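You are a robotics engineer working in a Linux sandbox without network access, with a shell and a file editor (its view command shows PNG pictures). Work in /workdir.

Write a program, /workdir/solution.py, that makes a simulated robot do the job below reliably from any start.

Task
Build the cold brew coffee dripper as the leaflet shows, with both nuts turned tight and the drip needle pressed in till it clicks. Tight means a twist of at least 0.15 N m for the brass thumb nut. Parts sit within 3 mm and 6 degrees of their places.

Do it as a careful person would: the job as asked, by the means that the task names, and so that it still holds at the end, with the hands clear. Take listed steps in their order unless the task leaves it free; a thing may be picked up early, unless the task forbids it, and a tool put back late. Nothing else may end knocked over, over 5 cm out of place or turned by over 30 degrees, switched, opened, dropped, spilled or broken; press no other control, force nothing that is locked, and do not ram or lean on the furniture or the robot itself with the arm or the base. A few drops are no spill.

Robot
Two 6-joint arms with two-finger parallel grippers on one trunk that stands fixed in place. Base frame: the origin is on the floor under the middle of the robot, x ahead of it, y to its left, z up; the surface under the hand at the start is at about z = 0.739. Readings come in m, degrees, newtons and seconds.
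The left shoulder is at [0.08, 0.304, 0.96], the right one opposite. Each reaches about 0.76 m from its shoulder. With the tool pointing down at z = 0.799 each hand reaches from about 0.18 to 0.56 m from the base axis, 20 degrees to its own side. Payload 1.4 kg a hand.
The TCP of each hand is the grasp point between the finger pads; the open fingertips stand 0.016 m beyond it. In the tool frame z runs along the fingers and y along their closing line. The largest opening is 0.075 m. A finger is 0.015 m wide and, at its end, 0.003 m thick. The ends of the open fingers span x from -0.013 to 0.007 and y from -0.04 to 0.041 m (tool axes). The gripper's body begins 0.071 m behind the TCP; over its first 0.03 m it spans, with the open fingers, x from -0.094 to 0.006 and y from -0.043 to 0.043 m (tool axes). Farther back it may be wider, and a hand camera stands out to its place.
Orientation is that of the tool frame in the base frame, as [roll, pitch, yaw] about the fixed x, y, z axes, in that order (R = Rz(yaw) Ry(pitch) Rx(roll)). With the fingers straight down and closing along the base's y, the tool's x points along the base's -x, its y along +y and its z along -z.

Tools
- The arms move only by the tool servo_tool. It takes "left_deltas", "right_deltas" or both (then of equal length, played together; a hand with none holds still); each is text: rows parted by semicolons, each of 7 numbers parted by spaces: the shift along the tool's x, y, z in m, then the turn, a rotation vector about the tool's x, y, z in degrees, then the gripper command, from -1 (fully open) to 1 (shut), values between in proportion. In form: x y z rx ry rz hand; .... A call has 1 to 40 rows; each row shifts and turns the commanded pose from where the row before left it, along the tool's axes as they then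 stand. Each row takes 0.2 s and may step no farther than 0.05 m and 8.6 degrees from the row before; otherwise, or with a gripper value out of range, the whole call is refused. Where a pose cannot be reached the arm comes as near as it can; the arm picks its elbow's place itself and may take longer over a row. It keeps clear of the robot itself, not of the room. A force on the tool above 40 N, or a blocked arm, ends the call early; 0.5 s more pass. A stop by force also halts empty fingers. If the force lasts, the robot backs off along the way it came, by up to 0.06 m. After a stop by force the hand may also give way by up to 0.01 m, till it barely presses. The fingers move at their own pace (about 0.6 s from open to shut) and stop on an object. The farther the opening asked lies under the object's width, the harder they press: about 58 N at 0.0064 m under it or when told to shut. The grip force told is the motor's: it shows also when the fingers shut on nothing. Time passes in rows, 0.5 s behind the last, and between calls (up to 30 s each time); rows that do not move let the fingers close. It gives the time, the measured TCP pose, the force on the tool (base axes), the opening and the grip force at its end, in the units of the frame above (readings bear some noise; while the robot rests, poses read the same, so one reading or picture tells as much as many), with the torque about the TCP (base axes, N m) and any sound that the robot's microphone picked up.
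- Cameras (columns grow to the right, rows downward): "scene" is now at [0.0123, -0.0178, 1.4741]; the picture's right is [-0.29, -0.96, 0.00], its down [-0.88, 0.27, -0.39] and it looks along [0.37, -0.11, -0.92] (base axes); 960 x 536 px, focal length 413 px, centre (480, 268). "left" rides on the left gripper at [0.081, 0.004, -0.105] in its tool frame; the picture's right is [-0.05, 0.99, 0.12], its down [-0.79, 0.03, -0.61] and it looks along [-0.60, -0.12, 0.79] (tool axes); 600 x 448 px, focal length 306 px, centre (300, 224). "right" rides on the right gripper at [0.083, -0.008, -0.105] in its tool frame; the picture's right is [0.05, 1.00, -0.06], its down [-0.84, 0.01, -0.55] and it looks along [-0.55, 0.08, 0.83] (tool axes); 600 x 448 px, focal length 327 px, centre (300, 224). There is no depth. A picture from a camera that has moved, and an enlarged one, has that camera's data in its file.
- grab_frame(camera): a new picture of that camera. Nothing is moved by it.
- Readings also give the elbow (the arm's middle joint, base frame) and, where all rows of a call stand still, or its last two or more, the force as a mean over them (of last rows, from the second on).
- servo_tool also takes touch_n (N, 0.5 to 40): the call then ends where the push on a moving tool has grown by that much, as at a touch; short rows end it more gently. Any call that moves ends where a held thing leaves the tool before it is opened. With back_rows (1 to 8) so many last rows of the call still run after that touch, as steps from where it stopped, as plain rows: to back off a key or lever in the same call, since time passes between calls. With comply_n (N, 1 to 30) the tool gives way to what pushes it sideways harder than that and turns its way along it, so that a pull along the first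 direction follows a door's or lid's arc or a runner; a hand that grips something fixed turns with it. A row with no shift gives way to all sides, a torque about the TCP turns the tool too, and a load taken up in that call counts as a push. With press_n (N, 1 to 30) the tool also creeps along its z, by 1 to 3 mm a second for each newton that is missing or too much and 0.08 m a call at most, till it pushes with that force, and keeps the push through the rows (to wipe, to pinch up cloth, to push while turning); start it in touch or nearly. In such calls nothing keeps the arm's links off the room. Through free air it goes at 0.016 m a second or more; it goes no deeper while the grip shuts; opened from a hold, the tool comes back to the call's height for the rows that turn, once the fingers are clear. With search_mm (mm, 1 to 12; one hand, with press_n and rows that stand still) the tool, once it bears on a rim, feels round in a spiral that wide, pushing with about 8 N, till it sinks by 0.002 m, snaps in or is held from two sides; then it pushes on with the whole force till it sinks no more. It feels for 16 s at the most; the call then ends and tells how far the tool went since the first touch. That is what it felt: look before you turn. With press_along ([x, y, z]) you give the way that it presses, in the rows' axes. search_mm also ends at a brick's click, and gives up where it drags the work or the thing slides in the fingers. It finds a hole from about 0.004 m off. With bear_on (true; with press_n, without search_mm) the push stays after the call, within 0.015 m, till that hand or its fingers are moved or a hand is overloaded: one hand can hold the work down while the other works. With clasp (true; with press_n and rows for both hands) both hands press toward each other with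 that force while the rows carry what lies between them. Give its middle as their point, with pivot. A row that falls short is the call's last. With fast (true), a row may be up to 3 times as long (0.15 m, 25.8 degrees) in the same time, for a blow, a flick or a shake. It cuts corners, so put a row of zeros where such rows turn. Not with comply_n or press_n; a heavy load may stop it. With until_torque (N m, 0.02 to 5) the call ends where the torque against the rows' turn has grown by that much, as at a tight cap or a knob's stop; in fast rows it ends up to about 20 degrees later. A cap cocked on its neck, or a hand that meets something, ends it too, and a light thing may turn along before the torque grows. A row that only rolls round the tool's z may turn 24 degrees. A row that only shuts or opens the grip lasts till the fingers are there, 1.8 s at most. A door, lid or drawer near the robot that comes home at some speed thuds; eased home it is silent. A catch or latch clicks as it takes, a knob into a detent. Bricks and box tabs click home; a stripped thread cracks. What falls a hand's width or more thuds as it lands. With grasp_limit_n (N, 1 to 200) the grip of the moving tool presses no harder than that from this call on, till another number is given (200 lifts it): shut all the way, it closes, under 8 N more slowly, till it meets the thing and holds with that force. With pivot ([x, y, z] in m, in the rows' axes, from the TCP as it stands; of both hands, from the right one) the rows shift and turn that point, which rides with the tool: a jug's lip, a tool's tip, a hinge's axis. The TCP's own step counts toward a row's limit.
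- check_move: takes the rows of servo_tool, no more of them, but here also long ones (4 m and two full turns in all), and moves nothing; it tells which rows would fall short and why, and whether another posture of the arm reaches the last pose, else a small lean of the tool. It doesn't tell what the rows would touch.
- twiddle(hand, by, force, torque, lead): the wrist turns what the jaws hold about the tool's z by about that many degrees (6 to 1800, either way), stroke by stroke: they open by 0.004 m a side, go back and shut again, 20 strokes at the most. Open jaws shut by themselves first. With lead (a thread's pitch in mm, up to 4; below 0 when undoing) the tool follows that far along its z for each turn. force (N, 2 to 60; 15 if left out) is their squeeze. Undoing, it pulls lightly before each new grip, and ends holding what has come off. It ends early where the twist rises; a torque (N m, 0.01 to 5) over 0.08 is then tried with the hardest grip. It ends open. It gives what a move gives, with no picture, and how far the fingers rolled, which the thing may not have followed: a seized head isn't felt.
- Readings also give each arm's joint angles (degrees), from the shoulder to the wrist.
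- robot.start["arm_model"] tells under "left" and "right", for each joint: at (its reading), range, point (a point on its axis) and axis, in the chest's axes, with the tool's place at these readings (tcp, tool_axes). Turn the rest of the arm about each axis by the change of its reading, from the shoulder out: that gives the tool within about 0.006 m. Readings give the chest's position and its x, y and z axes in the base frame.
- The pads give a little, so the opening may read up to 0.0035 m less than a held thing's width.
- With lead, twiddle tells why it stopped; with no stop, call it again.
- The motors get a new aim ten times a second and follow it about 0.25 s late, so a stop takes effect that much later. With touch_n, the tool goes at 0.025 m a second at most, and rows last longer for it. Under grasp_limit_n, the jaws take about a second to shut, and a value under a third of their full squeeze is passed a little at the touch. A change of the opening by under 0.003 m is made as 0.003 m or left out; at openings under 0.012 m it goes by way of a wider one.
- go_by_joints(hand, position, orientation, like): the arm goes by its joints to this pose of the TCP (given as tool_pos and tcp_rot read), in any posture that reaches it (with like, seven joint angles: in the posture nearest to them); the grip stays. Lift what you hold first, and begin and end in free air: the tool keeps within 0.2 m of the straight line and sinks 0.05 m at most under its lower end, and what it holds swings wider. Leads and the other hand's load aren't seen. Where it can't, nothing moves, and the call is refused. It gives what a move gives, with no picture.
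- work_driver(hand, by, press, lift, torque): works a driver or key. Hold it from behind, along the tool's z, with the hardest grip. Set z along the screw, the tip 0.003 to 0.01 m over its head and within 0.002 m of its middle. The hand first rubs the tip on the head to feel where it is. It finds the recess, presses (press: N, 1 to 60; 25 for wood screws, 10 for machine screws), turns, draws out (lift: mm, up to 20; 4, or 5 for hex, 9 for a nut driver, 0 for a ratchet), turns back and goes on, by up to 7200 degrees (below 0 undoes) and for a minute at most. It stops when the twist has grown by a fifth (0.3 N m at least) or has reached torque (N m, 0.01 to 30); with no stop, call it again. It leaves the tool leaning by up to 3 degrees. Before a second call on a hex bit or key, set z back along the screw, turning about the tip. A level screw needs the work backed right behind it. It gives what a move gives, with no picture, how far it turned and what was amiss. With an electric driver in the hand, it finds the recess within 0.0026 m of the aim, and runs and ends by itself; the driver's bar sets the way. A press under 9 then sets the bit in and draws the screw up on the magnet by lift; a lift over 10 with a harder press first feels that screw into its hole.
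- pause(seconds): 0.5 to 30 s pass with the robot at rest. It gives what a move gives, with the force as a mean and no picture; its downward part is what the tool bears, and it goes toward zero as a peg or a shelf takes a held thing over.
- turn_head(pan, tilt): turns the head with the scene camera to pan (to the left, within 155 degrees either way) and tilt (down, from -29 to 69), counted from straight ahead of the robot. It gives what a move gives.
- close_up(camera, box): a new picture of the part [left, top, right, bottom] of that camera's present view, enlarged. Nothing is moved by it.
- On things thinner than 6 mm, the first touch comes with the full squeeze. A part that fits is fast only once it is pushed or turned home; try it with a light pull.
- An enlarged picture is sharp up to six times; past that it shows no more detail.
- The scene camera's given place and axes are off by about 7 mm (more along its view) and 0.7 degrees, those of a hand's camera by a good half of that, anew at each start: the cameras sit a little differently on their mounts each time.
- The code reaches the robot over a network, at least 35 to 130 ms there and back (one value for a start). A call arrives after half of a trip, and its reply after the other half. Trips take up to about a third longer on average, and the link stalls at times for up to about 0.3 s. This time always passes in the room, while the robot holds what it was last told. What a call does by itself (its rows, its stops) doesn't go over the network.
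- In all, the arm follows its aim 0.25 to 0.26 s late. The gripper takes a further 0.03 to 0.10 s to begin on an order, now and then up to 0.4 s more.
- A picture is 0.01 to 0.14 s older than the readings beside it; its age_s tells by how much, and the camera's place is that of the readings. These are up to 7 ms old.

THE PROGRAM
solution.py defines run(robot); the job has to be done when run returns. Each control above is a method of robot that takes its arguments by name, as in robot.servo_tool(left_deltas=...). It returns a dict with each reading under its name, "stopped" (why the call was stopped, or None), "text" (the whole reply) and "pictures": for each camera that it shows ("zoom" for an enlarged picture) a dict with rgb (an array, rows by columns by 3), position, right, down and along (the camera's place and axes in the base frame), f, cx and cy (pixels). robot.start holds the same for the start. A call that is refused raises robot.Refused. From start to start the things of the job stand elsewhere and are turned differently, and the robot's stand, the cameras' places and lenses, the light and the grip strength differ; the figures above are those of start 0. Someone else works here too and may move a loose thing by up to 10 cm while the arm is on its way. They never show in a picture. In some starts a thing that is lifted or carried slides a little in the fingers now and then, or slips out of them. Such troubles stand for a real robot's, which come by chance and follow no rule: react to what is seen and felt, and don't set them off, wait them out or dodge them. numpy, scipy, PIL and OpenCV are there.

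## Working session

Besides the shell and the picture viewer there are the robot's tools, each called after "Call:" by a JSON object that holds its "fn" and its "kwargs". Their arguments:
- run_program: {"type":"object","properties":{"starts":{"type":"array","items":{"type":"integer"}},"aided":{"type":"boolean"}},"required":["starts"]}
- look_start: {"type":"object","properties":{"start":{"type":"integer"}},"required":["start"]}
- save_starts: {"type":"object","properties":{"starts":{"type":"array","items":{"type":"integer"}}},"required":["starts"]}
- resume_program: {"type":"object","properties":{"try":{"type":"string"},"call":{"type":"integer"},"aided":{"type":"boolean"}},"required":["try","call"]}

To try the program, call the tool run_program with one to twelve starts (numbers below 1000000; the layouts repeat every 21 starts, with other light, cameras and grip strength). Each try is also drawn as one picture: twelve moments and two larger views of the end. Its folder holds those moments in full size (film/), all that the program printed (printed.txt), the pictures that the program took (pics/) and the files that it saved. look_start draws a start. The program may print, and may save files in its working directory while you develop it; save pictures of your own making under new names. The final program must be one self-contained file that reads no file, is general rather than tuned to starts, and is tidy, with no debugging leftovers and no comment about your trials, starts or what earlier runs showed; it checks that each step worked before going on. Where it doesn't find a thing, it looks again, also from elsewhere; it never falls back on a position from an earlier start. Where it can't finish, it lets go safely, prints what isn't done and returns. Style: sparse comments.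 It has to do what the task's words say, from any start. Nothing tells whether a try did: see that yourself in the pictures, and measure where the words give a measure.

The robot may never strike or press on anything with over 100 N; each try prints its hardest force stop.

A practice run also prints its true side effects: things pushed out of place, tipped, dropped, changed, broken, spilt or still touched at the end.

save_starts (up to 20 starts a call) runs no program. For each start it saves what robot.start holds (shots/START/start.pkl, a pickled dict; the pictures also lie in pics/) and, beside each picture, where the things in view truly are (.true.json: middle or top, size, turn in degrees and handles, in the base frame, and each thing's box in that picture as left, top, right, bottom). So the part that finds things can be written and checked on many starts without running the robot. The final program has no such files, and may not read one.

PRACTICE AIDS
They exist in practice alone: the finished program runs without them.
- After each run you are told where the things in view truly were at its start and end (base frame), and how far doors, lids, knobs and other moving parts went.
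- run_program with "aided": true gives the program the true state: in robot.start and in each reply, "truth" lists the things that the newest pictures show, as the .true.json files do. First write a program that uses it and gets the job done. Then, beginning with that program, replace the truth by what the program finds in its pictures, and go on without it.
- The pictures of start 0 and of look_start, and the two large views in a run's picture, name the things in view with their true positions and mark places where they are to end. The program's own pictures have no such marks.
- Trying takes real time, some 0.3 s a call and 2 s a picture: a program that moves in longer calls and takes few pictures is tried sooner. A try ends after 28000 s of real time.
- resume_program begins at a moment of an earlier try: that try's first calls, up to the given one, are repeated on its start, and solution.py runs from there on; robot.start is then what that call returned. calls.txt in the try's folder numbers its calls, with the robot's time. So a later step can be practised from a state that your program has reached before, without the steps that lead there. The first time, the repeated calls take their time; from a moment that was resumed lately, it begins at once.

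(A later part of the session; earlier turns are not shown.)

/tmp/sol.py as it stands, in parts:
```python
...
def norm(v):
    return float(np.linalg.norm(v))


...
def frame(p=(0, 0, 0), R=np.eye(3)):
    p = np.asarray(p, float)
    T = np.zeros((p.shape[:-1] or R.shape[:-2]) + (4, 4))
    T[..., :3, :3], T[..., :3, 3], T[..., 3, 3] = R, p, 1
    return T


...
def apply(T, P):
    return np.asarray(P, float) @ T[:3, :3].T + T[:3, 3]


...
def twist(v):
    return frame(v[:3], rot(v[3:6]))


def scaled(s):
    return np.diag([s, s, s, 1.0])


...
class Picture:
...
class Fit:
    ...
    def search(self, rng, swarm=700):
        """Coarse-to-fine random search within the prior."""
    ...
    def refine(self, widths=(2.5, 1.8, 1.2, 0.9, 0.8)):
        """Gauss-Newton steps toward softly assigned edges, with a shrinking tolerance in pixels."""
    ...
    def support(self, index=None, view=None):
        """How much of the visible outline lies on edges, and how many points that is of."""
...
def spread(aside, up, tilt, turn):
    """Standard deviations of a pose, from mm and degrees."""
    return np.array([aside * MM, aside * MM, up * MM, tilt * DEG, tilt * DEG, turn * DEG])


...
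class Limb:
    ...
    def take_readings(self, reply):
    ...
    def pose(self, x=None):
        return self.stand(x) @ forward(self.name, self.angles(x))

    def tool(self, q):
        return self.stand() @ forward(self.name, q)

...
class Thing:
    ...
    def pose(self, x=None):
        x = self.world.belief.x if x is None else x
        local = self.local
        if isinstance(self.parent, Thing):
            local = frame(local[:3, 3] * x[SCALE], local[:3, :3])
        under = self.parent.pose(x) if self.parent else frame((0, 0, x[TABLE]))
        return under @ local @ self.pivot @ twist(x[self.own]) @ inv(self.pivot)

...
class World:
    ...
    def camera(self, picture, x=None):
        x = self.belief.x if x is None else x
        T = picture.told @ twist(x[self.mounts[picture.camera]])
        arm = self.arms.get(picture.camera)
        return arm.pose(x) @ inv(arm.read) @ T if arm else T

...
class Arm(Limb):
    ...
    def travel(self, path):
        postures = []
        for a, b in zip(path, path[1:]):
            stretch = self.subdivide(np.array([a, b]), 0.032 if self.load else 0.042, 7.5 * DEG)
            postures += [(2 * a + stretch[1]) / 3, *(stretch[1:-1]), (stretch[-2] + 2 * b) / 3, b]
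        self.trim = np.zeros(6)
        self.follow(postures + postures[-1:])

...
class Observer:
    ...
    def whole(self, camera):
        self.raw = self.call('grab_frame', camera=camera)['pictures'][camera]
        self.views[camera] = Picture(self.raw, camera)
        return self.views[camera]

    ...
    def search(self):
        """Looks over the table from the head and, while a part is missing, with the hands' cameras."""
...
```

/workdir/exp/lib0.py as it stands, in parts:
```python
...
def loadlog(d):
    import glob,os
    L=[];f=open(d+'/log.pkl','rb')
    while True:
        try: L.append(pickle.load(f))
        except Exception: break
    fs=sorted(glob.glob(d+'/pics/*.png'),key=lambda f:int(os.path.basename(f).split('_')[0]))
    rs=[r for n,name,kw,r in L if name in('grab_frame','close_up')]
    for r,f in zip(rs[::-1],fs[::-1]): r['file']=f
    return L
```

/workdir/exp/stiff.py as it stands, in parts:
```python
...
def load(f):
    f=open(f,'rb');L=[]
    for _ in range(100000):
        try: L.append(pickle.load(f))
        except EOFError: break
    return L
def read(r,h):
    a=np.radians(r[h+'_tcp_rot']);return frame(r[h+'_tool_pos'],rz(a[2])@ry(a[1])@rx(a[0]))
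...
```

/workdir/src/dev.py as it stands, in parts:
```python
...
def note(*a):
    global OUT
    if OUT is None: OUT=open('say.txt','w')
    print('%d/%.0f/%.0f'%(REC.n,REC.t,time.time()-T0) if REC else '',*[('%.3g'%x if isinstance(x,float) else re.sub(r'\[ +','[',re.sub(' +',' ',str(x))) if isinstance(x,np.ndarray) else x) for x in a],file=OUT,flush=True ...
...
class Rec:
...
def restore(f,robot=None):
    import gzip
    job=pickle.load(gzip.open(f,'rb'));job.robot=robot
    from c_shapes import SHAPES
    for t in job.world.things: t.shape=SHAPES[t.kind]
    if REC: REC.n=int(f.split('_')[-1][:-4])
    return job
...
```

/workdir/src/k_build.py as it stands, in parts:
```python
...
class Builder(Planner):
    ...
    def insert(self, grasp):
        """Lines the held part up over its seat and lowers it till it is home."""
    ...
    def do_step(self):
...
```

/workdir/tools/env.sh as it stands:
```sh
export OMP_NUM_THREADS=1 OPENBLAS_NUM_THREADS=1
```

```bash
cd /workdir && cat > exp/rd.py <<'EOF'
import pickle,sys
f=open(sys.argv[1]+'/log.pkl','rb');a,b=int(sys.argv[2]),int(sys.argv[3]);h=sys.argv[4]
while True:
    try: n,name,kw,d=pickle.load(f)
    except EOFError: break
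    if a<=n<=b and h+'_tool_pos' in d:
        print(n,name,len(kw.get(h+'_deltas','').split(';')),d['time_s'],d[h+'_tool_pos'],d[h+'_joint angles'],d[h+'_contact_force'],d[h+'_finger_gap'],d[h+'_grip_force'],d.get('heard',''),d['stopped'] or '')
        if len(sys.argv)>5: print(d['text'][:int(sys.argv[5])])
    if a<=n<=b and d.get('truth') and len(sys.argv)>6: print('   ',[(t['centre'],t['foot_top_z'],t.get('tilt')) for t in d['truth'] if sys.argv[6] in t['name']])
EOF
python exp/rd.py runs/029_start16 28 72 left 0 cup | grep -v '^$' | cut -c1-190 | uniq
```

```text
    [([0.781, 0.274, 0.751], [0.735, 0.767], 0)]
29 servo_tool 3 55.1 [0.7382, 0.2893, 0.8221] [-2.6, 67.1, 0.0, 54.1, 2.0, 72.6, -11.5] [-14.3, -0.3, 2.0] 0.075 0.0  
    [([0.781, 0.274, 0.751], [0.735, 0.767], 0)]
30 servo_tool 10 57.7 [0.7672, 0.2786, 0.7879] [-1.5, 85.8, 0.0, 23.6, 14.3, 73.3, -10.6] [7.4, 0.1, -2.0] 0.075 0.1  
    [([0.781, 0.274, 0.751], [0.735, 0.767], 0)]
31 servo_tool 7 59.7 [0.7679, 0.2801, 0.7916] [-1.6, 85.1, 0.0, 24.3, 14.0, 73.6, -10.5] [-6.8, 0.2, 0.1] 0.075 0.1  
    [([0.781, 0.274, 0.751], [0.735, 0.767], 0)]
32 servo_tool 7 61.6 [0.7693, 0.2807, 0.7913] [-1.6, 87.2, 0.0, 20.2, 16.1, 73.5, -10.5] [3.7, 0.9, -2.0] 0.075 0.0  
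    [([0.781, 0.274, 0.751], [0.735, 0.767], 0)]
33 servo_tool 1 63.0 [0.7683, 0.2804, 0.7897] [-1.6, 86.9, 0.0, 20.9, 15.8, 73.5, -10.5] [-3.7, 1.4, -0.1] 0.0 43.1  
    [([0.798, 0.276, 0.751], [0.735, 0.767], 0)]
34 servo_tool 1 64.2 [0.7693, 0.2807, 0.7913] [-1.6, 87.1, 0.0, 20.4, 16.0, 73.5, -10.5] [5.2, 0.4, -1.8] 0.075 0.0  
    [([0.798, 0.276, 0.751], [0.735, 0.767], 0)]
35 servo_tool 3 65.3 [0.7703, 0.2806, 0.7938] [-1.7, 87.2, 0.0, 19.9, 16.0, 73.4, -10.5] [-6.4, 1.0, 2.7] 0.075 0.1  
    [([0.798, 0.276, 0.751], [0.735, 0.767], 0)]
36 servo_tool 8 67.5 [0.7359, 0.2923, 0.8196] [-2.9, 66.9, 0.0, 54.9, 1.8, 72.4, -11.4] [14.4, 0.4, -2.8] 0.075 0.0  
    [([0.798, 0.276, 0.751], [0.735, 0.767], 0)]
37 pause 1 69.1 [0.7359, 0.2923, 0.8196] [-2.9, 66.9, 0.0, 54.9, 1.8, 72.4, -11.4] [13.8, -0.3, -4.1] 0.075 0.1  
    [([0.798, 0.276, 0.751], [0.735, 0.767], 0)]
38 servo_tool 23 74.2 [0.1738, 0.5433, 1.0242] [-66.5, 4.1, 0.0, 89.5, 80.4, 87.5, 0.3] [-0.2, -3.8, -3.0] 0.075 0.0  
    [([0.798, 0.276, 0.751], [0.735, 0.767], 0)]
46 servo_tool 23 82.0 [0.7305, 0.2927, 0.8201] [-2.4, 64.2, 0.0, 60.0, 4.7, 64.5, -64.6] [-10.6, -0.5, 2.5] 0.0311 0.1  
    [([0.798, 0.276, 0.751], [0.735, 0.767], 0)]
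49 servo_tool 2 83.2 [0.732, 0.2899, 0.821] [-2.2, 64.4, 0.0, 59.6, 4.7, 64.2, -64.9] [-6.5, -0.7, 3.4] 0.0311 0.1  
    [([0.798, 0.276, 0.751], [0.735, 0.767], 0)]
50 servo_tool 11 86.0 [0.7679, 0.2695, 0.7873] [-0.1, 81.7, 0.0, 32.8, 13.3, 65.8, -63.2] [-14.4, 0.4, 3.6] 0.0311 0.0  
    [([0.809, 0.272, 0.751], [0.735, 0.767], 0)]
51 servo_tool 7 88.0 [0.7685, 0.269, 0.7875] [-0.2, 82.7, 0.0, 30.6, 14.9, 65.5, -63.1] [-15.7, 0.9, 4.1] 0.0311 0.0  
    [([0.809, 0.272, 0.751], [0.735, 0.767], 0)]
52 servo_tool 7 90.0 [0.7673, 0.2679, 0.7869] [0.0, 81.6, 0.0, 32.9, 13.4, 65.8, -62.9] [-15.7, -0.1, 5.0] 0.0311 0.0  
    [([0.809, 0.272, 0.751], [0.735, 0.767], 0)]
53 servo_tool 1 90.9 [0.7632, 0.2673, 0.7794] [0.0, 81.5, 0.0, 34.3, 13.2, 65.7, -63.0] [12.9, 0.0, -0.3] 0.0 42.5  
    [([0.809, 0.272, 0.751], [0.735, 0.767], 0)]
54 servo_tool 1 91.9 [0.7686, 0.2682, 0.7875] [0.0, 81.6, 0.0, 33.0, 12.9, 66.1, -63.3] [4.8, 1.3, 3.0] 0.0309 0.1  
    [([0.811, 0.273, 0.751], [0.735, 0.767], 0)]
55 servo_tool 3 93.0 [0.7692, 0.2688, 0.7886] [0.0, 81.6, 0.0, 33.0, 12.8, 66.1, -63.3] [12.0, 0.5, 1.3] 0.0309 0.1  
    [([0.811, 0.273, 0.751], [0.735, 0.767], 0)]
56 servo_tool 9 95.4 [0.7317, 0.2915, 0.8204] [-2.4, 64.5, 0.0, 59.5, 5.0, 64.2, -65.0] [13.2, -0.9, -3.0] 0.031 0.1  
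    [([0.811, 0.273, 0.751], [0.735, 0.767], 0)]
57 pause 1 97.0 [0.7317, 0.2915, 0.8204] [-2.4, 64.5, 0.0, 59.5, 5.0, 64.2, -65.0] [13.4, 0.8, -3.0] 0.031 0.0  
    [([0.811, 0.273, 0.751], [0.735, 0.767], 0)]
58 servo_tool 23 102.2 [0.1744, 0.5441, 1.0252] [-66.6, 4.5, 0.0, 88.9, 80.8, 87.3, 0.2] [2.3, 4.8, 2.8] 0.0746 0.0  
    [([0.811, 0.273, 0.751], [0.735, 0.767], 0)]
66 servo_tool 30 111.5 [0.7746, 0.2812, 0.8226] [-0.6, 76.9, 0.0, 36.5, 14.1, 95.9, 78.8] [-10.7, 0.3, 2.1] 0.0314 0.1  
    [([0.811, 0.273, 0.751], [0.735, 0.767], 0)]
69 servo_tool 3 113.0 [0.7854, 0.2746, 0.8315] [0.0, 82.4, 0.0, 24.2, 19.7, 96.0, 79.1] [-11.4, 0.4, 2.1] 0.0314 0.0  
    [([0.811, 0.273, 0.751], [0.735, 0.767], 0)]
70 servo_tool 9 115.4 [0.7864, 0.2727, 0.7929] [0.1, 88.4, 0.0, 20.5, 17.4, 96.1, 79.3] [2.3, 0.3, 1.6] 0.0314 0.1  
    [([0.81, 0.273, 0.752], [0.735, 0.769], 1)]
71 servo_tool 1 116.5 [0.7874, 0.2729, 0.7931] [0.2, 88.0, 0.0, 21.9, 16.0, 96.2, 79.0] [-6.2, 0.2, 0.6] 0.0035 55.5  
    [([0.802, 0.276, 0.768], [0.735, 0.801], 46)]
72 servo_tool 4 117.8 [0.7839, 0.2735, 0.8064] [0.1, 84.9, 0.0, 24.3, 17.7, 96.2, 79.0] [10.6, 0.9, -4.6] 0.0035 55.9  
    [([0.799, 0.276, 0.78], [0.746, 0.813], 45)]
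```

```bash
cd /workdir && cat exp/nutfit.py | head -30; ls runs/029_start16/pics | sed -n 20,45p | tr '\n' ' '; sed -n 1,60p src/d_fit.py
```

```text
import sys; sys.path.insert(0,'/workdir/src')
from f_find import *
import json
np.set_printoptions(precision=2,suppress=True,linewidth=200)
def pic(n):
    d=json.load(open(f'/workdir/runs/027_start2/pics/{n}_zoom.json'));d['rgb']=cv2.imread(f'/workdir/runs/027_start2/pics/{n}_zoom.png')[...,::-1].copy();return Picture(d)
ims=[]
for side,top in ((10,16),(11,16),(9,16),(10,15),(11,15.3),(12,16)):
  sh=Shape(Domed(12.2,side,top));out=[]
  for n,(u,v),wd in ((372,(303,212),126),(392,(305,800),116),(465,(303,800),118)):
    p=pic(n);k=p.size[1]/448;v%=448
    ray=p.ray(np.array([u*k,v*k]));P=ray*p.f*.0244/(wd*k)
    T=frame(P,p.told[:3,:3].T)
    model=lambda z:np.array([[T@twist(z*spread(3,3,4,0))@frame((0,0,-.008))]])
    f=max((Fit([(p,[])],[sh],model,6).search(np.random.default_rng(s)).refine().refine() for s in range(3)),key=Fit.support);out.append('%.2f/%d %s'%(*f.support(),f.x[3:5]*4))
    if (side,top)==(10,16):
        im=p.rgb.copy()
        for tr in f.traces:
            for q,s in zip(tr.uv,tr.support): cv2.circle(im,tuple((q*8).round().astype(int).tolist()),6,(0,255,0) if s>.4 else (255,0,0),-1,cv2.LINE_AA,3)
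        ims.append(cv2.resize(im[int((v-85)*k):int((v+85)*k),int((u-85)*k):int((u+85)*k)],(400,400))[...,::-1])
  print(side,top,out)
cv2.imwrite('/tmp/m.png',np.hstack(ims))
012_zoom.png 015_left.json 015_left.png 017_left.json 017_left.png 020_left.json 020_left.png 024_right.json 024_right.png 026_right.json 026_right.png 029_right.json 029_right.png 033_zoom.json 033_zoom.png 034_zoom.json 034_zoom.png 048_scene.json 048_scene.png 049_zoom.json 049_zoom.png 050_zoom.json 050_zoom.png 051_zoom.json 051_zoom.png 052_zoom.json from c_body import *


# ---------------------------------------------------------------- fitting shapes to pictures

OPPONENT = np.array([[0.3, 0.5, 0.2], [0.9, -0.9, 0.0], [0.35, 0.35, -0.7]], np.float32)


def sample(image, uv):
    uv = uv.astype(np.float32)
    return cv2.remap(image, uv[..., 0], uv[..., 1], cv2.INTER_LINEAR, borderMode=cv2.BORDER_REPLICATE)


def edge_strength(slope, light):
    contrast = (slope / (0.8 + 0.012 * light)) ** 2
    return contrast / (1 + contrast)


class Picture:
    def __init__(self, data, camera=None):
        self.camera = camera
        self.rgb = np.asarray(data['rgb'], np.uint8)
        self.f = float(data['f'])
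        self.centre = np.array([data['cx'], data['cy']]) - 0.5
        self.size = np.array(self.rgb.shape[1::-1])
        U, _, V = np.linalg.svd(np.c_[data['right'], data['down'], data['along']])
        self.told = frame(data['position'], U @ V)

    def project(self, P):
        return self.centre + self.f * P[..., :2] / np.maximum(P[..., 2:], 1e-4)

    def ray(self, uv):
        xy = (np.asarray(uv, float) - self.centre) / self.f
        return np.concatenate([xy, np.ones(xy.shape[:-1] + (1,))], -1)

    def shows(self, P, border=3):
        uv = self.project(P)
        return (P[..., 2] > 0.01) & np.all((uv > border) & (uv < self.size - 1 - border), -1)

    @cached_property
    def tones(self):
        return cv2.GaussianBlur(cv2.transform(self.rgb.astype(np.float32), OPPONENT), (0, 0), 0.6)

    @cached_property
    def hues(self):
        """Logarithms of brightness, redness and blueness at half size."""
        small = cv2.pyrDown(self.rgb).astype(np.float32)
        return cv2.transform(np.log(small + 8), np.array([[1 / 3, 1 / 3, 1 / 3], [1, -1, 0], [0, -1, 1]]))

    @cached_property
    def pyramid(self):
        """Edge strength in eight directions, max-pooled to five resolutions."""
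        gx = cv2.Sobel(self.tones, -1, 1, 0, scale=0.125)
        gy = cv2.Sobel(self.tones, -1, 0, 1, scale=0.125)
        add = np.ones((1, 3))
        a = cv2.GaussianBlur(cv2.transform(gx * gx - gy * gy, add), (0, 0), 1.0)
        b = cv2.GaussianBlur(cv2.transform(2 * gx * gy, add), (0, 0), 1.0)
        power, angle = cv2.cartToPolar(a, b)
        crest = power / (cv2.dilate(power, np.ones((3, 3))) + 1e-6)
        strength = edge_strength(0.7 * np.sqrt(power), cv2.blur(self.tones[..., 0], (7, 7))) * crest
```

```bash
cd /workdir && . tools/env.sh && ls runs/029_start16/pics/*.png | sed -n 22,40p | xargs -n1 basename | tr '\n' ' '; cat > exp/replay.py <<'EOF'
"""Replays a run's log to the program (no robot): valid while the program asks the same calls."""
import sys; sys.path.insert(0,'/workdir/src')
from k_build import *
import dev,pickle,glob,json
class End(BaseException): pass
class Replay:
    class Refused(Exception): pass
    def __init__(s,d,n,stop):
        s.L={};s.n=n;s.stop=stop;f=open(d+'/log.pkl','rb')
        files=[p for p in sorted(glob.glob(d+'/pics/*.png'),key=lambda p:int(p.split('/')[-1].split('_')[0]))]
        s.meta=[(p,json.load(open(p[:-3]+'json'))) for p in files]
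        while True:
            try: n,name,kw,r=pickle.load(f)
            except EOFError: break
            s.L[n]=(name,kw,r)
    def get(s,n):
        name,kw,r=s.L[n]
        for c,p in r['pictures'].items():
            f=min((m for m in s.meta if m[0].endswith(c+'.png')),key=lambda m:(abs(m[1]['cx']-p['cx'])+abs(m[1]['f']-p['f'])+1e3*norm(np.subtract(m[1]['position'],p['position']))>.3,abs(int(m[0].split('/')[-1].split('_')[0])-n*1.2)))[0]
            p['rgb']=cv2.imread(f)[...,::-1].copy();p['file']=f
        return r
    def __getattr__(s,name):
        def call(**kw):
            s.n+=1
            if s.n>s.stop: raise End
            assert s.L[s.n][0]==name,(s.n,name,s.L[s.n][0])
            return s.get(s.n)
        return call
def upto(d,n,stop):
    dev.OUT=sys.stdout;dev.checkpoint=lambda j:None
    job=dev.restore(f'{d}/state_{n}.pkl',Replay(d,n,stop))
    try:
        for _ in range(17): job.do_step()
    except End: pass
    return job
EOF
cat > exp/t.py <<'EOF'
from replay import *
import os;os.chdir('/tmp')
d='/workdir/runs/029_start16'
job=upto(d,25,48);w=job.world;a=w.arms['left'];cup=w.one('cup')
print('cup',cup.position*1000,'table',w.table,'foot',w.belief.x[a.footing]*1000,'mount',w.belief.x[w.mounts['left']]*1000,'scene',w.belief.x[w.mounts['scene']]*1000)
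for n in (49,50,52,53):
    a.take_readings(job.robot.get(n));T=a.pose()
    for side in (-1,1):
        P=apply(T,[(x,side*a.gap/2,.016) for x in (-.007,.005)])-cup.position
        print(n,side,'r',np.linalg.norm(P[:,:2],axis=1)*1000,'z',P[:,2]*1000,P[0,:2]*1000)
print(T)
print([p['file'] for n in (47,48) for p in job.robot.get(n)['pictures'].values()])
w=dev.restore(d+'/state_394.pkl').world;a=w.arms['left']
print('table',w.table,'foot',w.belief.x[a.footing]*1000,'mount',w.belief.x[w.mounts['left']]*1000,'scene',w.belief.x[w.mounts['scene']]*1000)
EOF
timeout 300 python exp/t.py 2>&1 | cut -c1-200 | grep -v review
```

```text
051_zoom.png 052_zoom.png 053_zoom.png 054_zoom.png 057_zoom.png 058_zoom.png 072_scene.png 073_zoom.png 074_zoom.png 075_zoom.png 076_zoom.png 077_zoom.png 078_zoom.png 081_zoom.png 082_zoom.png 091_zoom.png 092_zoom.png 098_zoom.png 099_zoom.png  plan cup 5.81 left [0. 81. 34. 15. -14. -11.] lean 52 52 home
     sight#1 cup 0.75 0.72 0.74/327 0.81/147 z2 20 d [10.47 -3.38 1.01]
    settle [-2.5 -0.52 -4.87] 0.581 [0. 0. 0. 0. 0. 0.]
    settle [-1.94 -0.1 -1.9 ] 0.399 [-0.01 0.03 -0.67 0.18 0.02 0.03]
    settle [0.34 -0.14 -1.56] 0.323 [-0.07 0.47 -1.5 0.44 0.01 0.08]
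  gap 0 60.6 [3.56 -0.48 1.5 ]
 SETBACK Astray('the fingers missed the cup')
 find cup 1.10 (0.76 1.00 0.94) [796. 274.] 0.76 (0.42 0.91 0.79) [776. 266.]
 plan cup inf
 plan cup 7.68 left [-1. 82. 37. 16. -22. -64.] lean 49.5 40 [0. 0. 1. 0.26 0.11 0.73]
     sight#2 cup 0.74 0.74/328 0.79/132 z2 1 d [0.84 -0.86 0.5 ]
cup [796.38 273.1  731.44] table 0.7314393151474045 foot [ 19.32   2.02   4.56   4.83 -21.69   0.  ] mount [-3.23  2.21  3.23 -0.89 -0.2   1.94] scene [-5.14  5.54  1.67 -0.01  0.76 12.13]
49 -1 r [69.43 70.15] z [49.34 42.81] [-69.26  -4.81]
49 1 r [46.57 49.85] z [65.84 59.32] [-45.96   7.51]
50 -1 r [39.99 35.1 ] z [14.35  7.82] [-30.92 -25.37]
50 1 r [15.16  8.88] z [30.97 24.45] [ -7.7  -13.05]
52 -1 r [41.59 36.52] z [13.89  7.34] [-31.66 -26.96]
52 1 r [16.81 10.15] z [30.38 23.83] [ -8.39 -14.57]
53 -1 r [32.72 28.09] z [14.34  7.8 ] [-25.01 -21.09]
53 1 r [32.72 28.09] z [14.34  7.8 ] [-25.01 -21.09]
[[-0.07  0.76  0.65  0.76]
 [ 0.84  0.4  -0.38  0.26]
 [-0.54  0.52 -0.66  0.75]
 [ 0.    0.    0.    1.  ]]
['/workdir/runs/029_start16/pics/057_zoom.png', '/workdir/runs/029_start16/pics/058_zoom.png']
table 0.7358884272420398 foot [ 15.45   3.95  -0.62   4.22 -24.51   0.  ] mount [-2.98  2.07  3.32 -2.68 -1.46  2.43] scene [-3.4   2.66 -7.76 -0.63 -0.6  12.14]
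```

```bash
cd /workdir && python -c "
import cv2,numpy as np
ims=[cv2.imread('runs/029_start16/ov_%03d.jpg'%k)[:,:600] for k in (7,8,9)]
cv2.imwrite('pics/a.png',np.hstack(ims))"; cat > exp/t.py <<'EOF'
from replay import *
import os;os.chdir('/tmp')
d='/workdir/runs/029_start16'
R=Replay(d,0,999)
w=dev.restore(d+'/state_394.pkl').world;a=w.arms['left']
print('base belief',w.one('base').position)
for n,true in ((27,(.781,.274,.735)),(47,(.798,.276,.735)),(67,(.811,.273,.735))):
    r=R.get(n);a.take_readings(R.get(n-1));p=Picture(r['pictures']['zoom'],'left');C=w.camera(p)
    T=inv(C)@frame(true)
    model=lambda z:np.array([[T@twist(z*spread(10,10,1,0))@scaled(1.02)]])
    fs=[Fit([(p,[])],[SHAPES['cup']],model,6).search(np.random.default_rng(s)).refine().refine() for s in range(4)]
    for f in fs: print(n,'%.2f/%d'%f.support(),f.x[:5]*(10,10,10,1,1))
    print(r['pictures']['zoom'].get('age_s'),[ (t['box'] if 'box' in t else t.keys()) for t in r['truth'] if 'cup' in t['name']])
    print((inv(a.read)@p.told)[:3,3]*1000, a.read[:3,3], r.get('left_tool_pos'))
EOF
. tools/env.sh; timeout 300 python exp/t.py 2>&1 | cut -c1-200
```

```text
base belief [ 0.4  -0.02  0.74]
27 0.75/326 [ 2.49 -2.38  2.25  0.17 -0.39]
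27 0.75/327 [ 2.49 -2.38  2.25  0.18 -0.39]
27 0.75/326 [ 2.49 -2.38  2.25  0.17 -0.39]
27 0.75/327 [ 2.55 -2.4   2.23  0.16 -0.42]
0.134 [dict_keys(['name', 'centre', 'size', 'yaw', 'tilt', 'foot_top_z'])]
[  87.31    9.79 -109.09] [0.73 0.29 0.82] None
47 0.72/329 [ 2.79 -2.75  2.26  0.32  0.08]
47 0.72/328 [ 2.81 -2.76  2.26  0.32  0.09]
47 0.73/328 [ 2.81 -2.76  2.26  0.31  0.08]
47 0.73/328 [ 2.81 -2.76  2.26  0.31  0.08]
0.106 [dict_keys(['name', 'centre', 'size', 'yaw', 'tilt', 'foot_top_z'])]
[  87.58    9.81 -108.91] [0.73 0.29 0.82] None
67 0.74/323 [11.24 -8.62  7.82  0.19 -0.5 ]
67 0.73/321 [11.26 -8.61  7.82  0.2  -0.52]
67 0.73/321 [11.26 -8.61  7.82  0.2  -0.52]
67 0.74/323 [11.24 -8.62  7.82  0.19 -0.5 ]
0.137 [dict_keys(['name', 'centre', 'size', 'yaw', 'tilt', 'foot_top_z'])]
[  87.91    9.69 -109.21] [0.77 0.28 0.82] None
```

View /workdir/pics/a.png

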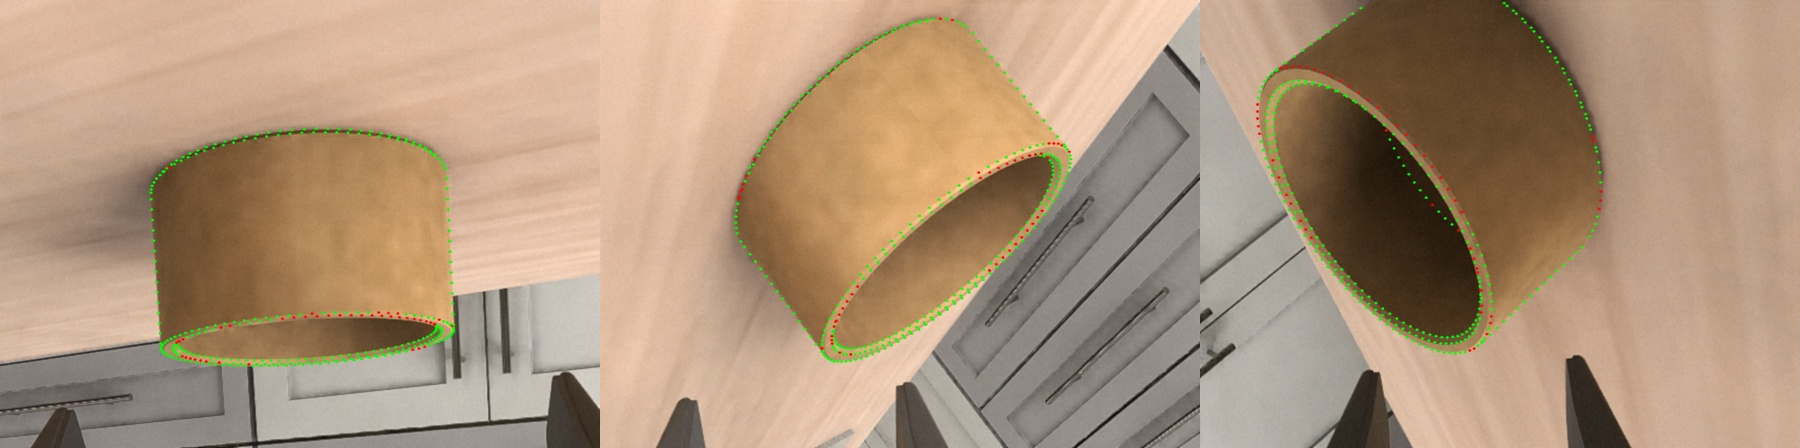

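```bash
cd /workdir && for r in 029_start12 029_start16 026_start2 026_start3; do [ -f runs/$r/say.txt ] && echo $r && grep -A1 -E ' plan .*lean' runs/$r/say.txt | grep -v '^--' | paste - - | sed -E 's/ +/ /g; s/^([0-9]+)\/[0-9\/]+ plan /\1 /; s/lean.*z2/z2/' | cut -c1-120; done; python exp/rd.py runs/029_start16 66 66 left 1500
```

```text
029_start12
25 cup 1.73 left [0. 43. 95. 27. 0. 0.] z2 3 d [-2.83 0.82 1.33]
52 beaker 0.307 left [-19. 54. 66. 45. -0. 0.] z2 4 d [-1.22 0.42 -0.1 ]
79 funnel 1.39 left [19. 38. 105. 29. 0. 1.] z2 2 d [-0.41 -1.19 0.04]
99 long 3.38 left [10. 52. 56. 42. -5. -8.] z2 18 d [-1.22 -2.76 -0.91]
126 long 1.58 left [6. 51. 63. 38. -10. -17.] z2 12 d [-0.62 -2.2 -0.21]
151 shelf 0.97 left [-38. 55. 74. 28. -1. -1.] z2 9 d [0.65 2.71 -1.31]
176 amber 9.37 left [4. 77. 43. 5. 17. 68.] z2 16 d [-3.67 3.13 -1.55]
192 amber 0.831 left [-54. 42. 87. 44. 1. 14.] z2 5 d [2.26 1.12 0.11]
215 filter 2.5 left [-1. 25. 120. 20. 0. 1.] z2 9 d [0.89 -0.53 0.97]
241 dish 2.89 left [25. 64. 64. 16. 1. 1.] z2 8 d [-0.38 1.77 -1.06]
264 short 2.49 left [-4. 56. 57. 44. -5. -10.] z2 8 d [-1.82 -0.77 -0.73]
285 short 0.894 left [-1. 58. 58. 41. 2. 5.] z2 8 d [-1.95 0.4 -0.74]
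306 shelf 1.94 left [-52. 67. 51. 31. 6. 10.] z2 1 d [-0.18 -0.02 -0.5 ]
329 nut 1.82 right [8. 43. 101. 14. -6. -14.] z2 1 d [0.18 -0.16 0.09]
442 nut 2.31 left [-60. 65. 59. 25. -1. -0.] z2 1 d [-0.74 0.13 -0.03]
534 flask 1.64 right [-13. 6. 149. 8. 25. 52.] z2 11 d [2.21 -1.92 0.1 ]
564 needle 3.1 left [14. 51. 70. 24. -1. 1.] z2 4 d [-4.48 -8.13 -1.15]
577 needle 3.06 left [8. 41. 86. 21. 5. 1.] z2 20 d [3.37 3.27 0.2 ]
603 lid 3.12 right [0. 46. 100. -3. 0. 1.] z2 3 d [0.36 1.95 -0.25]
029_start16
25 cup 5.81 left [0. 81. 34. 15. -14. -11.] z2 20 d [10.47 -3.38 1.01]
45 cup 7.68 left [-1. 82. 37. 16. -22. -64.] z2 1 d [0.84 -0.86 0.5 ]
65 cup 9.22 left [-1. 83. 38. 13. 8. 78.] z2 15 d [11.19 -6.41 4.46]
79 cup 2.1 left [-49. 28. 124. 28. -1. -11.] z2 38 d [0.95 -1.45 4.56]
103 beaker 0.179 left [-23. 12. 135. 18. -0. 2.] z2 11 d [-0.53 1.63 0.6 ]
129 funnel 2.47 right [24. 64. 64. 16. 1. 0.] z2 1 d [-0.15 -1.52 0.13]
153 long 2 left [-10. 42. 75. 35. 8. 15.] z2 15 d [-1.19 3.1 -2.17]
182 long 1.23 left [-15. 57. 51. 53. 11. 28.] z2 18 d [2.6 -1.86 1.57]
208 shelf 1.85 right [-3. 50. 83. 32. -2. -6.] z2 3 d [0.8 1.29 0.51]
232 amber 0.979 left [-0. 26. 118. 14. 0. 1.] z2 9 d [-1.66 1.66 -1.01]
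269 filter 2.65 right [27. 21. 127. 17. 1. 2.] z2 6 d [0.72 0.22 1.29]
296 dish 2.12 right [-13. 33. 117. 15. -0. 0.] z2 7 d [1.6 1.15 0.31]
319 short 2.55 left [-20. 50. 75. 22. 12. 18.] z2 15 d [-1.42 3.67 -2.43]
340 short 1.38 left [-24. 59. 62. 26. 15. 23.] z2 12 d [-1.18 2.72 -1.51]
368 shelf 2.49 right [12. 50. 85. 25. -12. -28.] z2 2 d [0.27 0.23 0.08]
394 nut 2.2 right [-13. 63. 66. 22. -0. 0.] z2 3 d [-0.25 2.03 -0.75]
485 nut 2.93 right [-16. 14. 151. 6. 22. 66.] z2 2 d [0.91 0.04 0.77]
521 nut 2.45 right [24. 22. 150. -26. 13. 17.] z2 2 d [-2.57 -0.51 0.15]
545 nut 2.72 right [26. 23. 144. -15. 10. 17.] z2 0 d [-0.79 0.12 0.02]
569 nut 3.11 left [-62. 49. 91. 11. 8. 17.] z2 1 d [-1.8 0.85 -0.66]
594 nut 4.68 left [-27. 27. 142. -24. 1. 2.] z2 1 d [-1.08 1.04 0.37]
618 nut 5.08 right [56. 72. 44. 50. -27. -60.] z2 7 d [3.71 -3.49 1.49]
643 nut 3.25 left [-64. 45. 106. -12. 13. 16.] z2 1 d [0.11 2.13 -0.05]
026_start2
66 servo_tool 30 111.5 [0.7746, 0.2812, 0.8226] [-0.6, 76.9, 0.0, 36.5, 14.1, 95.9, 78.8] [-10.7, 0.3, 2.1] 0.0314 0.1  
time_s: 111.5
left_tool_pos: [0.7746, 0.2812, 0.8226]
left_tcp_rot: [-128.3, 12.4, -91.7]
left_contact_force: [-10.7, 0.3, 2.1]
left_ft_torque: [-0.01, 0.12, -0.09]
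left_finger_gap: 0.0314
left_grip_force: 0.1
left_joint angles: [-0.6, 76.9, 0.0, 36.5, 14.1, 95.9, 78.8]
left_elbow: [0.3369, 0.3031, 1.0201]
right_tool_pos: [0.1649, -0.5247, 1.0092]
right_tcp_rot: [-180.0, -1.4, 117.6]
right_contact_force: [-1.6, 2.5, -0.5]
right_ft_torque: [-0.05, 0.03, -0.03]
right_finger_gap: 0.075
right_grip_force: 0.1
right_joint angles: [-64.6, 5.8, 0.0, 92.2, 83.4, 90.1, -2.1]
right_elbow: [0.0799, -0.3421, 1.2231]
left joints allow a turn about the tool's z of: [20.0, -30.0]
chest position: [-0.0001, 0.0002, 0.9601]
chest axes: [[1.0, 0.0, 0.0], [0.0, 1.0, 0.0], [0.0, 0.0, 1.0]]
head pan, tilt: [-0.1, 56.1]
```

```bash
cd /workdir && grep -n "" runs/029_start16/calls.txt | sed -n 22,28p | cut -c1-120; cat > solution.py <<'EOF'
import sys; sys.path.insert(0,'/workdir/src')
from k_build import *
import dev, traceback
dev.LIMIT=900
def run(robot):
    robot=dev.Rec(robot);job=dev.restore('/workdir/runs/029_start16/state_25.pkl',robot);w=job.world;a=w.arms['left']
    late=dev.restore('/workdir/runs/029_start16/state_394.pkl').world;robot.n=25
    k=np.r_[a.entries,w.mounts['left'],0];w.belief.x[k]=late.belief.x[k]
    cup=w.one('cup');true=np.array((.781,.274,.735))
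    def shot():
        job.call('pause',seconds=.5)
        p=job.whole('left');T=inv(w.camera(p))@frame(true)
        model=lambda z:np.array([[T@twist(z*spread(10,10,2,0))@scaled(1.02)]])
        f=max((Fit([(p,[])],[SHAPES['cup']],model,6).search(np.random.default_rng(s)).refine().refine() for s in range(3)),key=Fit.support)
        note('q',(a.q/DEG).round(1),'%.2f/%d'%f.support(),f.x[:5]*(10,10,10,2,2),'read',a.read[:3,3]*1000,robot.last['left_joint angles'][1:4:2],a.force)
    try:
        def post(q3,q6=0,z=.825,pitch=-52):
            q=np.array([[-2,q2,q3,180+pitch-q2-q3,0,q6] for q2 in np.arange(30,100,.2)])*DEG
            return q[np.argmin(np.abs(a.tool(q)[:,2,3]-z))]
        job.go(a,post(80))
        for q3 in (80,65,55,48,42,36,30,24,19,30,42,55,65):
            a.travel([a.aim,post(q3)]);shot()
        for q6 in (-70,-35,35,60,80,0):
            a.travel([a.aim,post(60,q6)]);shot()
    except Exception: note(traceback.format_exc())
EOF
```

```text
22:22 41.1 s grab_frame
23:23 44.0 s servo_tool
24:24 44.0 s grab_frame
25:25 48.0 s servo_tool
26:26 53.6 s servo_tool
27:27 53.6 s close_up
28:28 53.7 s close_up
```

Call:
{"fn": "resume_program", "kwargs": {"try": "029_start16", "call": 25, "aided": true}}

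```text
start 16: the program ran to its end; ended at 111 s after 58 calls; force stops 0; side effects: none; picture: runs/030_start16/film.png
truly, at the start (base frame, m): dripper base middle [0.405, -0.024, 0.748], turned 155.0 degrees; long post middle [0.609, 0.183, 0.82], turned -73.0 degrees; short post middle [0.62, 0.137, 0.8], turned 92.0 degrees; long post middle [0.598, 0.229, 0.82], turned 98.0 degrees; short post middle [0.63, 0.092, 0.8], turned 2.0 degrees; dripper shelf middle [0.548, -0.179, 0.757], turned -32.0 degrees; dripper shelf middle [0.529, -0.289, 0.757], turned 158.0 degrees; cork cup middle [0.781, 0.274, 0.751], turned 63.0 degrees; coffee beaker middle [0.342, 0.188, 0.778], turned 29.0 degrees; beaker funnel middle [0.605, -0.054, 0.747], turned -137.0 degrees; amber grounds glass middle [0.468, 0.299, 0.767], turned -154.0 degrees; steel filter middle [0.34, -0.151, 0.76], turned 123.0 degrees; shower dish middle [0.415, -0.38, 0.744], turned -81.0 degrees; blue water flask middle [0.291, 0.306, 0.774], turned 162.0 degrees; flask lid middle [0.486, 0.2, 0.743], turned -138.0 degrees; brass thumb nut middle [0.619, -0.42, 0.743], turned -142.0 degrees
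truly, at the end (base frame, m): dripper base middle [0.405, -0.024, 0.748], turned 155.0 degrees; long post middle [0.644, 0.117, 0.82], turned -77.0 degrees; short post middle [0.651, 0.076, 0.8], turned 90.0 degrees; long post middle [0.642, 0.151, 0.822], turned 100.0 degrees; short post middle [0.659, 0.03, 0.8], turned 1.0 degrees; dripper shelf middle [0.548, -0.179, 0.757], turned -32.0 degrees; dripper shelf middle [0.529, -0.289, 0.757], turned 158.0 degrees; cork cup middle [0.781, 0.274, 0.751], turned 63.0 degrees; coffee beaker middle [0.342, 0.188, 0.778], turned 29.0 degrees; beaker funnel middle [0.605, -0.054, 0.747], turned -137.0 degrees; amber grounds glass middle [0.468, 0.299, 0.767], turned -154.0 degrees; steel filter middle [0.34, -0.151, 0.76], turned 123.0 degrees; shower dish middle [0.415, -0.38, 0.744], turned -81.0 degrees; blue water flask middle [0.291, 0.306, 0.774], turned 162.0 degrees; flask lid middle [0.486, 0.2, 0.743], turned -138.0 degrees; brass thumb nut middle [0.619, -0.42, 0.743], turned -142.0 degrees
```

```bash
cd /workdir && d=$(ls -d runs/* | tail -1); echo $d; cut -d' ' -f2- $d/say.txt | cut -c1-200
```

```text
runs/030_start16
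q [-0.8 52. 80. -10.7 -2.4 0.5] 0.74/329 [-4.53 -0.41 -2.15 0.49 0. ] read [692.5 284.3 841.2] [51.9, 80.1] [-10.3 1.5 3. ]
q [-0.7 59.5 64.8 -3.7 -2.4 0.5] 0.79/264 [1.82 -0.98 0.45 -0.1 -0.05] read [727.9 284.2 845.3] [59.5, 64.9] [-12.5 0.6 1. ]
q [-0.7 64.2 55.3 1.2 -2.4 0.4] 0.77/259 [5.68 -1.97 2.49 -0.11 -0.34] read [744.4 284.2 846.2] [64.2, 55.2] [-14.7 -1. 1.3]
q [-0.6 68. 47.7 4.9 -2.3 0.4] 0.78/257 [8.46 -4.28 4.48 0.13 -0.51] read [755.5 285.2 846. ] [68.0, 47.8] [-15.4 -1.2 1.2]
q [-0.6 70.8 42.2 7.5 -2.3 0.4] 0.78/257 [10.48 -5.47 5.37 0.09 -0.62] read [762.5 285.2 846.1] [70.8, 42.2] [-15.4 -0.6 0.9]
q [-0.7 73.6 36.5 10.6 -2.2 0.4] 0.79/256 [12.83 -5.8 6.89 0.1 -0.71] read [767.9 284.4 846.2] [73.7, 36.3] [-16.4 -0.2 1.4]
q [-0.8 76.7 30.3 13.7 -2.3 0.4] 0.78/257 [14.81 -6.41 7.68 0.18 -0.81] read [772.7 282.7 846. ] [76.8, 30.1] [-14.3 0.8 1.5]
q [-0.9 79.7 25.4 16.4 -2.2 0.4] 0.76/272 [16.63 -7.47 10.56 0.12 -0.81] read [773.3 282.2 837.7] [79.8, 25.3] [9.7 -0.6 -1.5]
q [-0.9 82.4 18.4 19.8 -2.1 0.4] 0.77/257 [19.21 -8.41 9.03 0.14 -0.88] read [777.8 282.6 847.7] [82.8, 17.7] [-5.4 -0.7 2.7]
q [-0.8 76.6 31.1 13.3 -2.2 0.4] 0.76/262 [14.9 -8.05 10.37 0.29 -0.96] read [771.5 283.3 842.7] [76.6, 31.0] [16.6 -0.5 -2.4]
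q [-0.7 70.8 42.5 7.8 -2.3 0.4] 0.74/265 [10.04 -8.12 7.04 0.26 -0.64] read [760.6 284.4 842.6] [70.8, 42.7] [15.5 0.6 -1.9]
q [-0.5 64.4 54.9 1.8 -2.4 0.4] 0.77/265 [5.48 -6.6 4.54 0.12 -0.42] read [743.9 286.4 845.1] [64.3, 55.0] [14.5 0.1 -2.5]
q [-0.4 59.4 64.7 -2.8 -2.5 0.4] 0.74/288 [1.19 -5.17 2.42 0.2 -0. ] read [726.1 288. 844.2] [59.5, 64.6] [12.3 -0.1 -3. ]
q [-0.6 64.9 59.6 -3.8 -2.3 -69.9] 0.56/349 [2.13 -4.46 1.63 0.17 -0.95] read [755.6 327.8 846.5] [64.9, 59.5] [-13.1 0.9 3.2]
q [-0.6 62.8 59.6 -1.9 -2.3 -34.6] 0.75/330 [2.55 -4.69 3.58 0.14 -0.2 ] read [743.4 310.7 846.2] [62.9, 59.6] [12.6 0.1 -3.5]
q [-0.7 62.7 59.9 -1.3 -1.9 35.4] 0.73/298 [3.61 -4.18 2.9 -0.22 -0.32] read [739. 260.7 844.9] [62.7, 59.9] [11. 1.1 -1.6]
q [-0.6 64. 60. -2.7 -2.1 59.8] 0.69/335 [1.85 -5.2 3.31 -0.3 0.07] read [745.9 248.8 845.4] [64.0, 59.9] [-12.5 0.1 2.2]
q [-0.6 65.6 59.3 -3.7 -2.1 80.1] 0.59/358 [1.94 -5.11 1.62 -0.36 0.62] read [755.2 243.1 847.5] [65.6, 59.3] [-12.6 1.9 2.8]
q [-0.6 62.1 59.9 -1.4 -2.1 0.6] 0.72/270 [3.92 -5.29 4.15 0.2 0.2 ] read [736.9 285.8 843.9] [62.1, 59.9] [4. -0.1 -3.7]
```

```bash
cd /workdir && cat exp/cal2.py; echo ------; cat exp/cal4.py; ls runs | tr '\n' ' '; ls runs/018*| head -20
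```

```text
import sys; sys.path[:0]=['/workdir/exp','/workdir/tools','/workdir/src']
from lib0 import loadlog
from j_build import *
from col import K
import dev,glob,pickle
from PIL import Image
def truth_world(L,job):
    w=job.world;T=[t for t in L[0][3]['truth'] if t['name'] in K]
    b=T[0];old={t:t.pose() for t in w.known()};used=[]
    w.belief.fade(np.array([0,1]),np.array([.002,.0004]));w.belief.x[:2]=b['size'][0]/.2,b['foot_top_z'][0]
    for t in T:
        c=[x for x in w.all(K[t['name']]) if x not in used and x in old]
        if not c: continue
        x=min(c,key=lambda x:norm(old[x][:2,3]-t['centre'][:2]));used.append(x)
        yaw=yaw_of(old[x]);per=SYMMETRY.get(x.kind,0)
        if per: yaw+=wrap(t['yaw']*DEG-yaw,np.pi/2)
        x.lay(frame((*t['centre'][:2],t['foot_top_z'][0]),rz(yaw)),spread(.4,.3,0,.5))
    return w,used
def pic(r,cam): return Picture(dict(list(r['pictures'].values())[0],rgb=np.array(Image.open(r['file']).convert('RGB'))),cam)
def one(d):
    L=loadlog(d);job=dev.restore(sorted(glob.glob(d+'/state_*.pkl'),key=len)[0]);dev.OUT=open('/tmp/o.txt','w')
    B0=job.base.position;w,used=truth_world(L,job);shift=job.base.position-B0;out=[]
    for n,name,kw,r in L:
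        if 'left_tool_pos' in r:
            for a in job.arms: a.take_readings(r)
        if 'file' in r and kw['camera'] in SIDE:
            a=w.arms[kw['camera']];p=pic(r,a.name);C=shifted(w.camera(p),shift);back=inv(C)
            seen=[t for t in used if t.kind not in CLARITY and p.shows(apply(back,t.corners),5).any()]
            if not seen: continue
            P=np.array([t.place() for t in seen]);bl=w.blockers(p,seen);sig=spread(6,6,.7,.7)
            f=max([Fit([(p,bl)],[t.shape for t in seen],lambda z:np.array([inv(C@twist(z*sig))@P]),6).search(w.rng).refine() for _ in range(2)],key=Fit.support)
            C=C@twist(f.x*sig);f=Fit([(p,bl)],[t.shape for t in seen],lambda z:np.array([inv(C@twist(z*sig))@P]),6).refine()
            out.append((n,a.name,a.q,inv(a.read)@p.told,C@twist(f.x*sig),f.information/np.outer(sig,sig),f.support()))
    pickle.dump(out,open(d+'/cams.pkl','wb'));return np.array([o[6][0] for o in out])
if __name__=='__main__':
    from multiprocessing import Pool
    with Pool(2) as P: print(P.map(one,sys.argv[1:]))
------
import sys; sys.path[:0]=['/workdir/exp','/workdir/src']
from e_world import *
import pickle
from scipy.optimize import least_squares
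np.set_printoptions(precision=2,suppress=True,linewidth=220)
def levers(h,q,c=(-0.044,0,-0.11)):
    T,points,axes=chain(h,q);arm=apply(T,c)-points
    return axes[:,1]*arm[:,0]-axes[:,0]*arm[:,1]
im=np.full((4*220,6*260,3),255,'u1');row=0
for d in sys.argv[1:]:
  out=pickle.load(open(d+'/cams.pkl','rb'))
  for h in SIDE:
    D=[o for o in out if o[1]==h and o[6][0]>.7];G=np.array([levers(h,o[2]) for o in D]);Q=np.array([o[2] for o in D])
    Wt=[np.linalg.cholesky(np.linalg.inv(np.linalg.inv(o[5])+np.diag(spread(.5,.5,.1,.1)**2))).T for o in D]
    def res(x,raw=False):
        r=[];S=frame(shoulder(h));W=S@twist(x[18:24]*spread(16,6,1,.5))@inv(S)
        for o,g,wt in zip(D,G,Wt):
            q=o[2];M=o[3]@twist(x[6:12]*spread(2.5,5,.3,.3))
            C=W@forward(h,q+x[:6]*3*DEG+x[12:18]*g*8*DEG)@M
            E=inv(o[4])@C;e=np.r_[E[:3,3],rotvec(E[:3,:3])]
            r.append((inverse(h,inv(W)@o[4]@inv(M))-q)/DEG-x[:6]*3 if raw else wt@e)
        return np.array(r) if raw else np.r_[np.concatenate(r),x]
    x=least_squares(res,np.zeros(24),loss='soft_l1',f_scale=3).x;R=res(x,True)
    print(h,'off',x[:6]*3,'sag',x[12:18]*8,'base',x[18:24]*(16,16,6,1,1,.5),'sd',(R-G*x[12:18]*8).std(0),'pitch sd',(R-G*x[12:18]*8)[:,1:4].sum(1).std(),'dir',np.mean(np.sign(np.diff(Q,axis=0))*(R-G*x[12:18]*8)[1:],0))
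    for j in range(6):
        X=G[:,j] if j in (1,2,3) else Q[:,j]
        cv2.rectangle(im,(260*j,220*row),(260*j+259,220*row+219),(0,0,0))
        for a,b in zip((X-X.min())/np.ptp(X),R[:,j]-R[:,j].mean()): cv2.circle(im,(int(260*j+10+240*a),int(220*row+110-b*90)),2,(0,0,255),-1)
    row+=1
cv2.imwrite('pics/m.png',im)
003_start0 004_start0 005_start0 006_start0 006_start2 007_start0 008_start0 009_start0 010_start105 010_start106 011_start107 011_start108 011_start109 011_start110 011_start111 011_start112 011_start113 011_start114 011_start115 011_start116 012_start117 012_start118 012_start119 012_start120 012_start121 012_start122 012_start123 012_start124 012_start125 013_start0 014_start0 014_start2 015_start0 016_start0 017_start2 017_start3 018_start2 018_start3 019_start0 020_start0 020_start2 021_start2 022_start0 022_start2 023_start2 024_start2 025_start0 025_start2 026_start2 027_start2 028_start2 029_start12 029_start16 030_start16 runs/018_start2:
calls.txt
cams.pkl
film
film.png
log.pkl
ov
ov_001.jpg
ov_002.jpg
ov_003.jpg
ov_004.jpg
ov_005.jpg
ov_006.jpg
pics
printed.txt
say.txt
solution.py
state_25.pkl

runs/018_start3:
```

```bash
cd /workdir && . tools/env.sh && timeout 500 python exp/cal4.py runs/018_start2 runs/018_start3 | cut -c1-170; cat > exp/t.py <<'EOF'
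from replay import *
for d in ('018_start2','018_start3'):
    out=pickle.load(open(f'/workdir/runs/{d}/cams.pkl','rb'))
    for h in SIDE:
        Q=np.array([o[2] for o in out if o[1]==h and o[6][0]>.7])/DEG;print(d,h,len(Q),Q.min(0).round(),Q.max(0).round())
for f in ('029_start16/state_394','029_start12/state_603'):
    w=dev.restore(f'/workdir/runs/{f}.pkl').world;x=w.belief.x
    for a in w.arms.values(): print(f,a.name,'off',x[a.offsets]/DEG,'sag',x[a.sag]/DEG,'foot',x[a.footing]/spread(1,1,1,1))
EOF
python exp/t.py
```

```text
left off [ 0.64  0.67  0.37 -0.6  -1.97 -4.15] sag [ 0.    1.06  0.11  6.16 12.56  0.  ] base [-2.09 -0.52 -0.75  0.12 -1.47  0.02] sd [0.17 0.26 0.41 0.28 0.14 0.2 ] pit
right off [-0.16  0.09  0.63  4.96  0.3   3.26] sag [ 0.    1.89 -1.03 11.6  13.8  -0.  ] base [22.16  3.26 -4.51 -0.1  -1.18 -0.  ] sd [0.23 0.71 1.36 0.63 0.15 0.19] pi
left off [ 0.16 -0.25  1.44 -5.52 -1.13 -1.94] sag [ 0.    1.69 -2.56 10.34 14.12  0.  ] base [-20.17   1.56   1.98   0.07  -1.08   0.  ] sd [0.15 0.2  0.28 0.23 0.12 0.1
right off [ 0.44  0.4   1.66  2.74 -1.09  0.03] sag [ 0.    1.31 -3.64  9.93 15.04  0.  ] base [13.92  0.87 -0.88 -0.05 -1.31  0.01] sd [0.17 0.32 0.65 0.33 0.11 0.12] pi
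018_start2 left 48 [-75. -18.  22.  24. -24. -61.] [ 34.  65. 130.  85.  33. 102.]
018_start2 right 48 [-30. -29.  36.  29. -28. -83.] [ 65.  54. 143.  83.  28.  95.]
018_start3 left 46 [-62. -18.  51.  43. -24. -67.] [ 36.  52. 128.  84.  33.  97.]
018_start3 right 48 [-31. -21.  36.  27. -27. -75.] [ 74.  57. 143.  82.  35. 100.]
029_start16/state_394 left off [-1.38  1.26  0.15  4.46  2.41 -0.35] sag [ 0.    0.6   0.16  8.62 16.26  0.  ] foot [15.45  3.95 -0.62  0.24 -1.4   0.  ]
029_start16/state_394 right off [-0.67 -0.05  0.43 -1.43 -0.1  -1.42] sag [ 0.    1.51 -1.06  7.09 14.14  0.  ] foot [-14.91   3.     1.39   0.21  -0.96   0.  ]
029_start12/state_603 left off [ 1.06 -0.53 -0.14 -2.19 -2.75 -3.87] sag [ 0.    1.74 -0.61  4.39 13.17  0.  ] foot [-10.33   3.6   -0.72   0.18  -0.44   0.  ]
029_start12/state_603 right off [ 1.21  0.29  0.25 -3.14 -2.47  1.5 ] sag [ 0.    1.29 -1.37  6.86 15.01  0.  ] foot [-8.39  6.    1.27  0.15 -0.79  0.  ]
```

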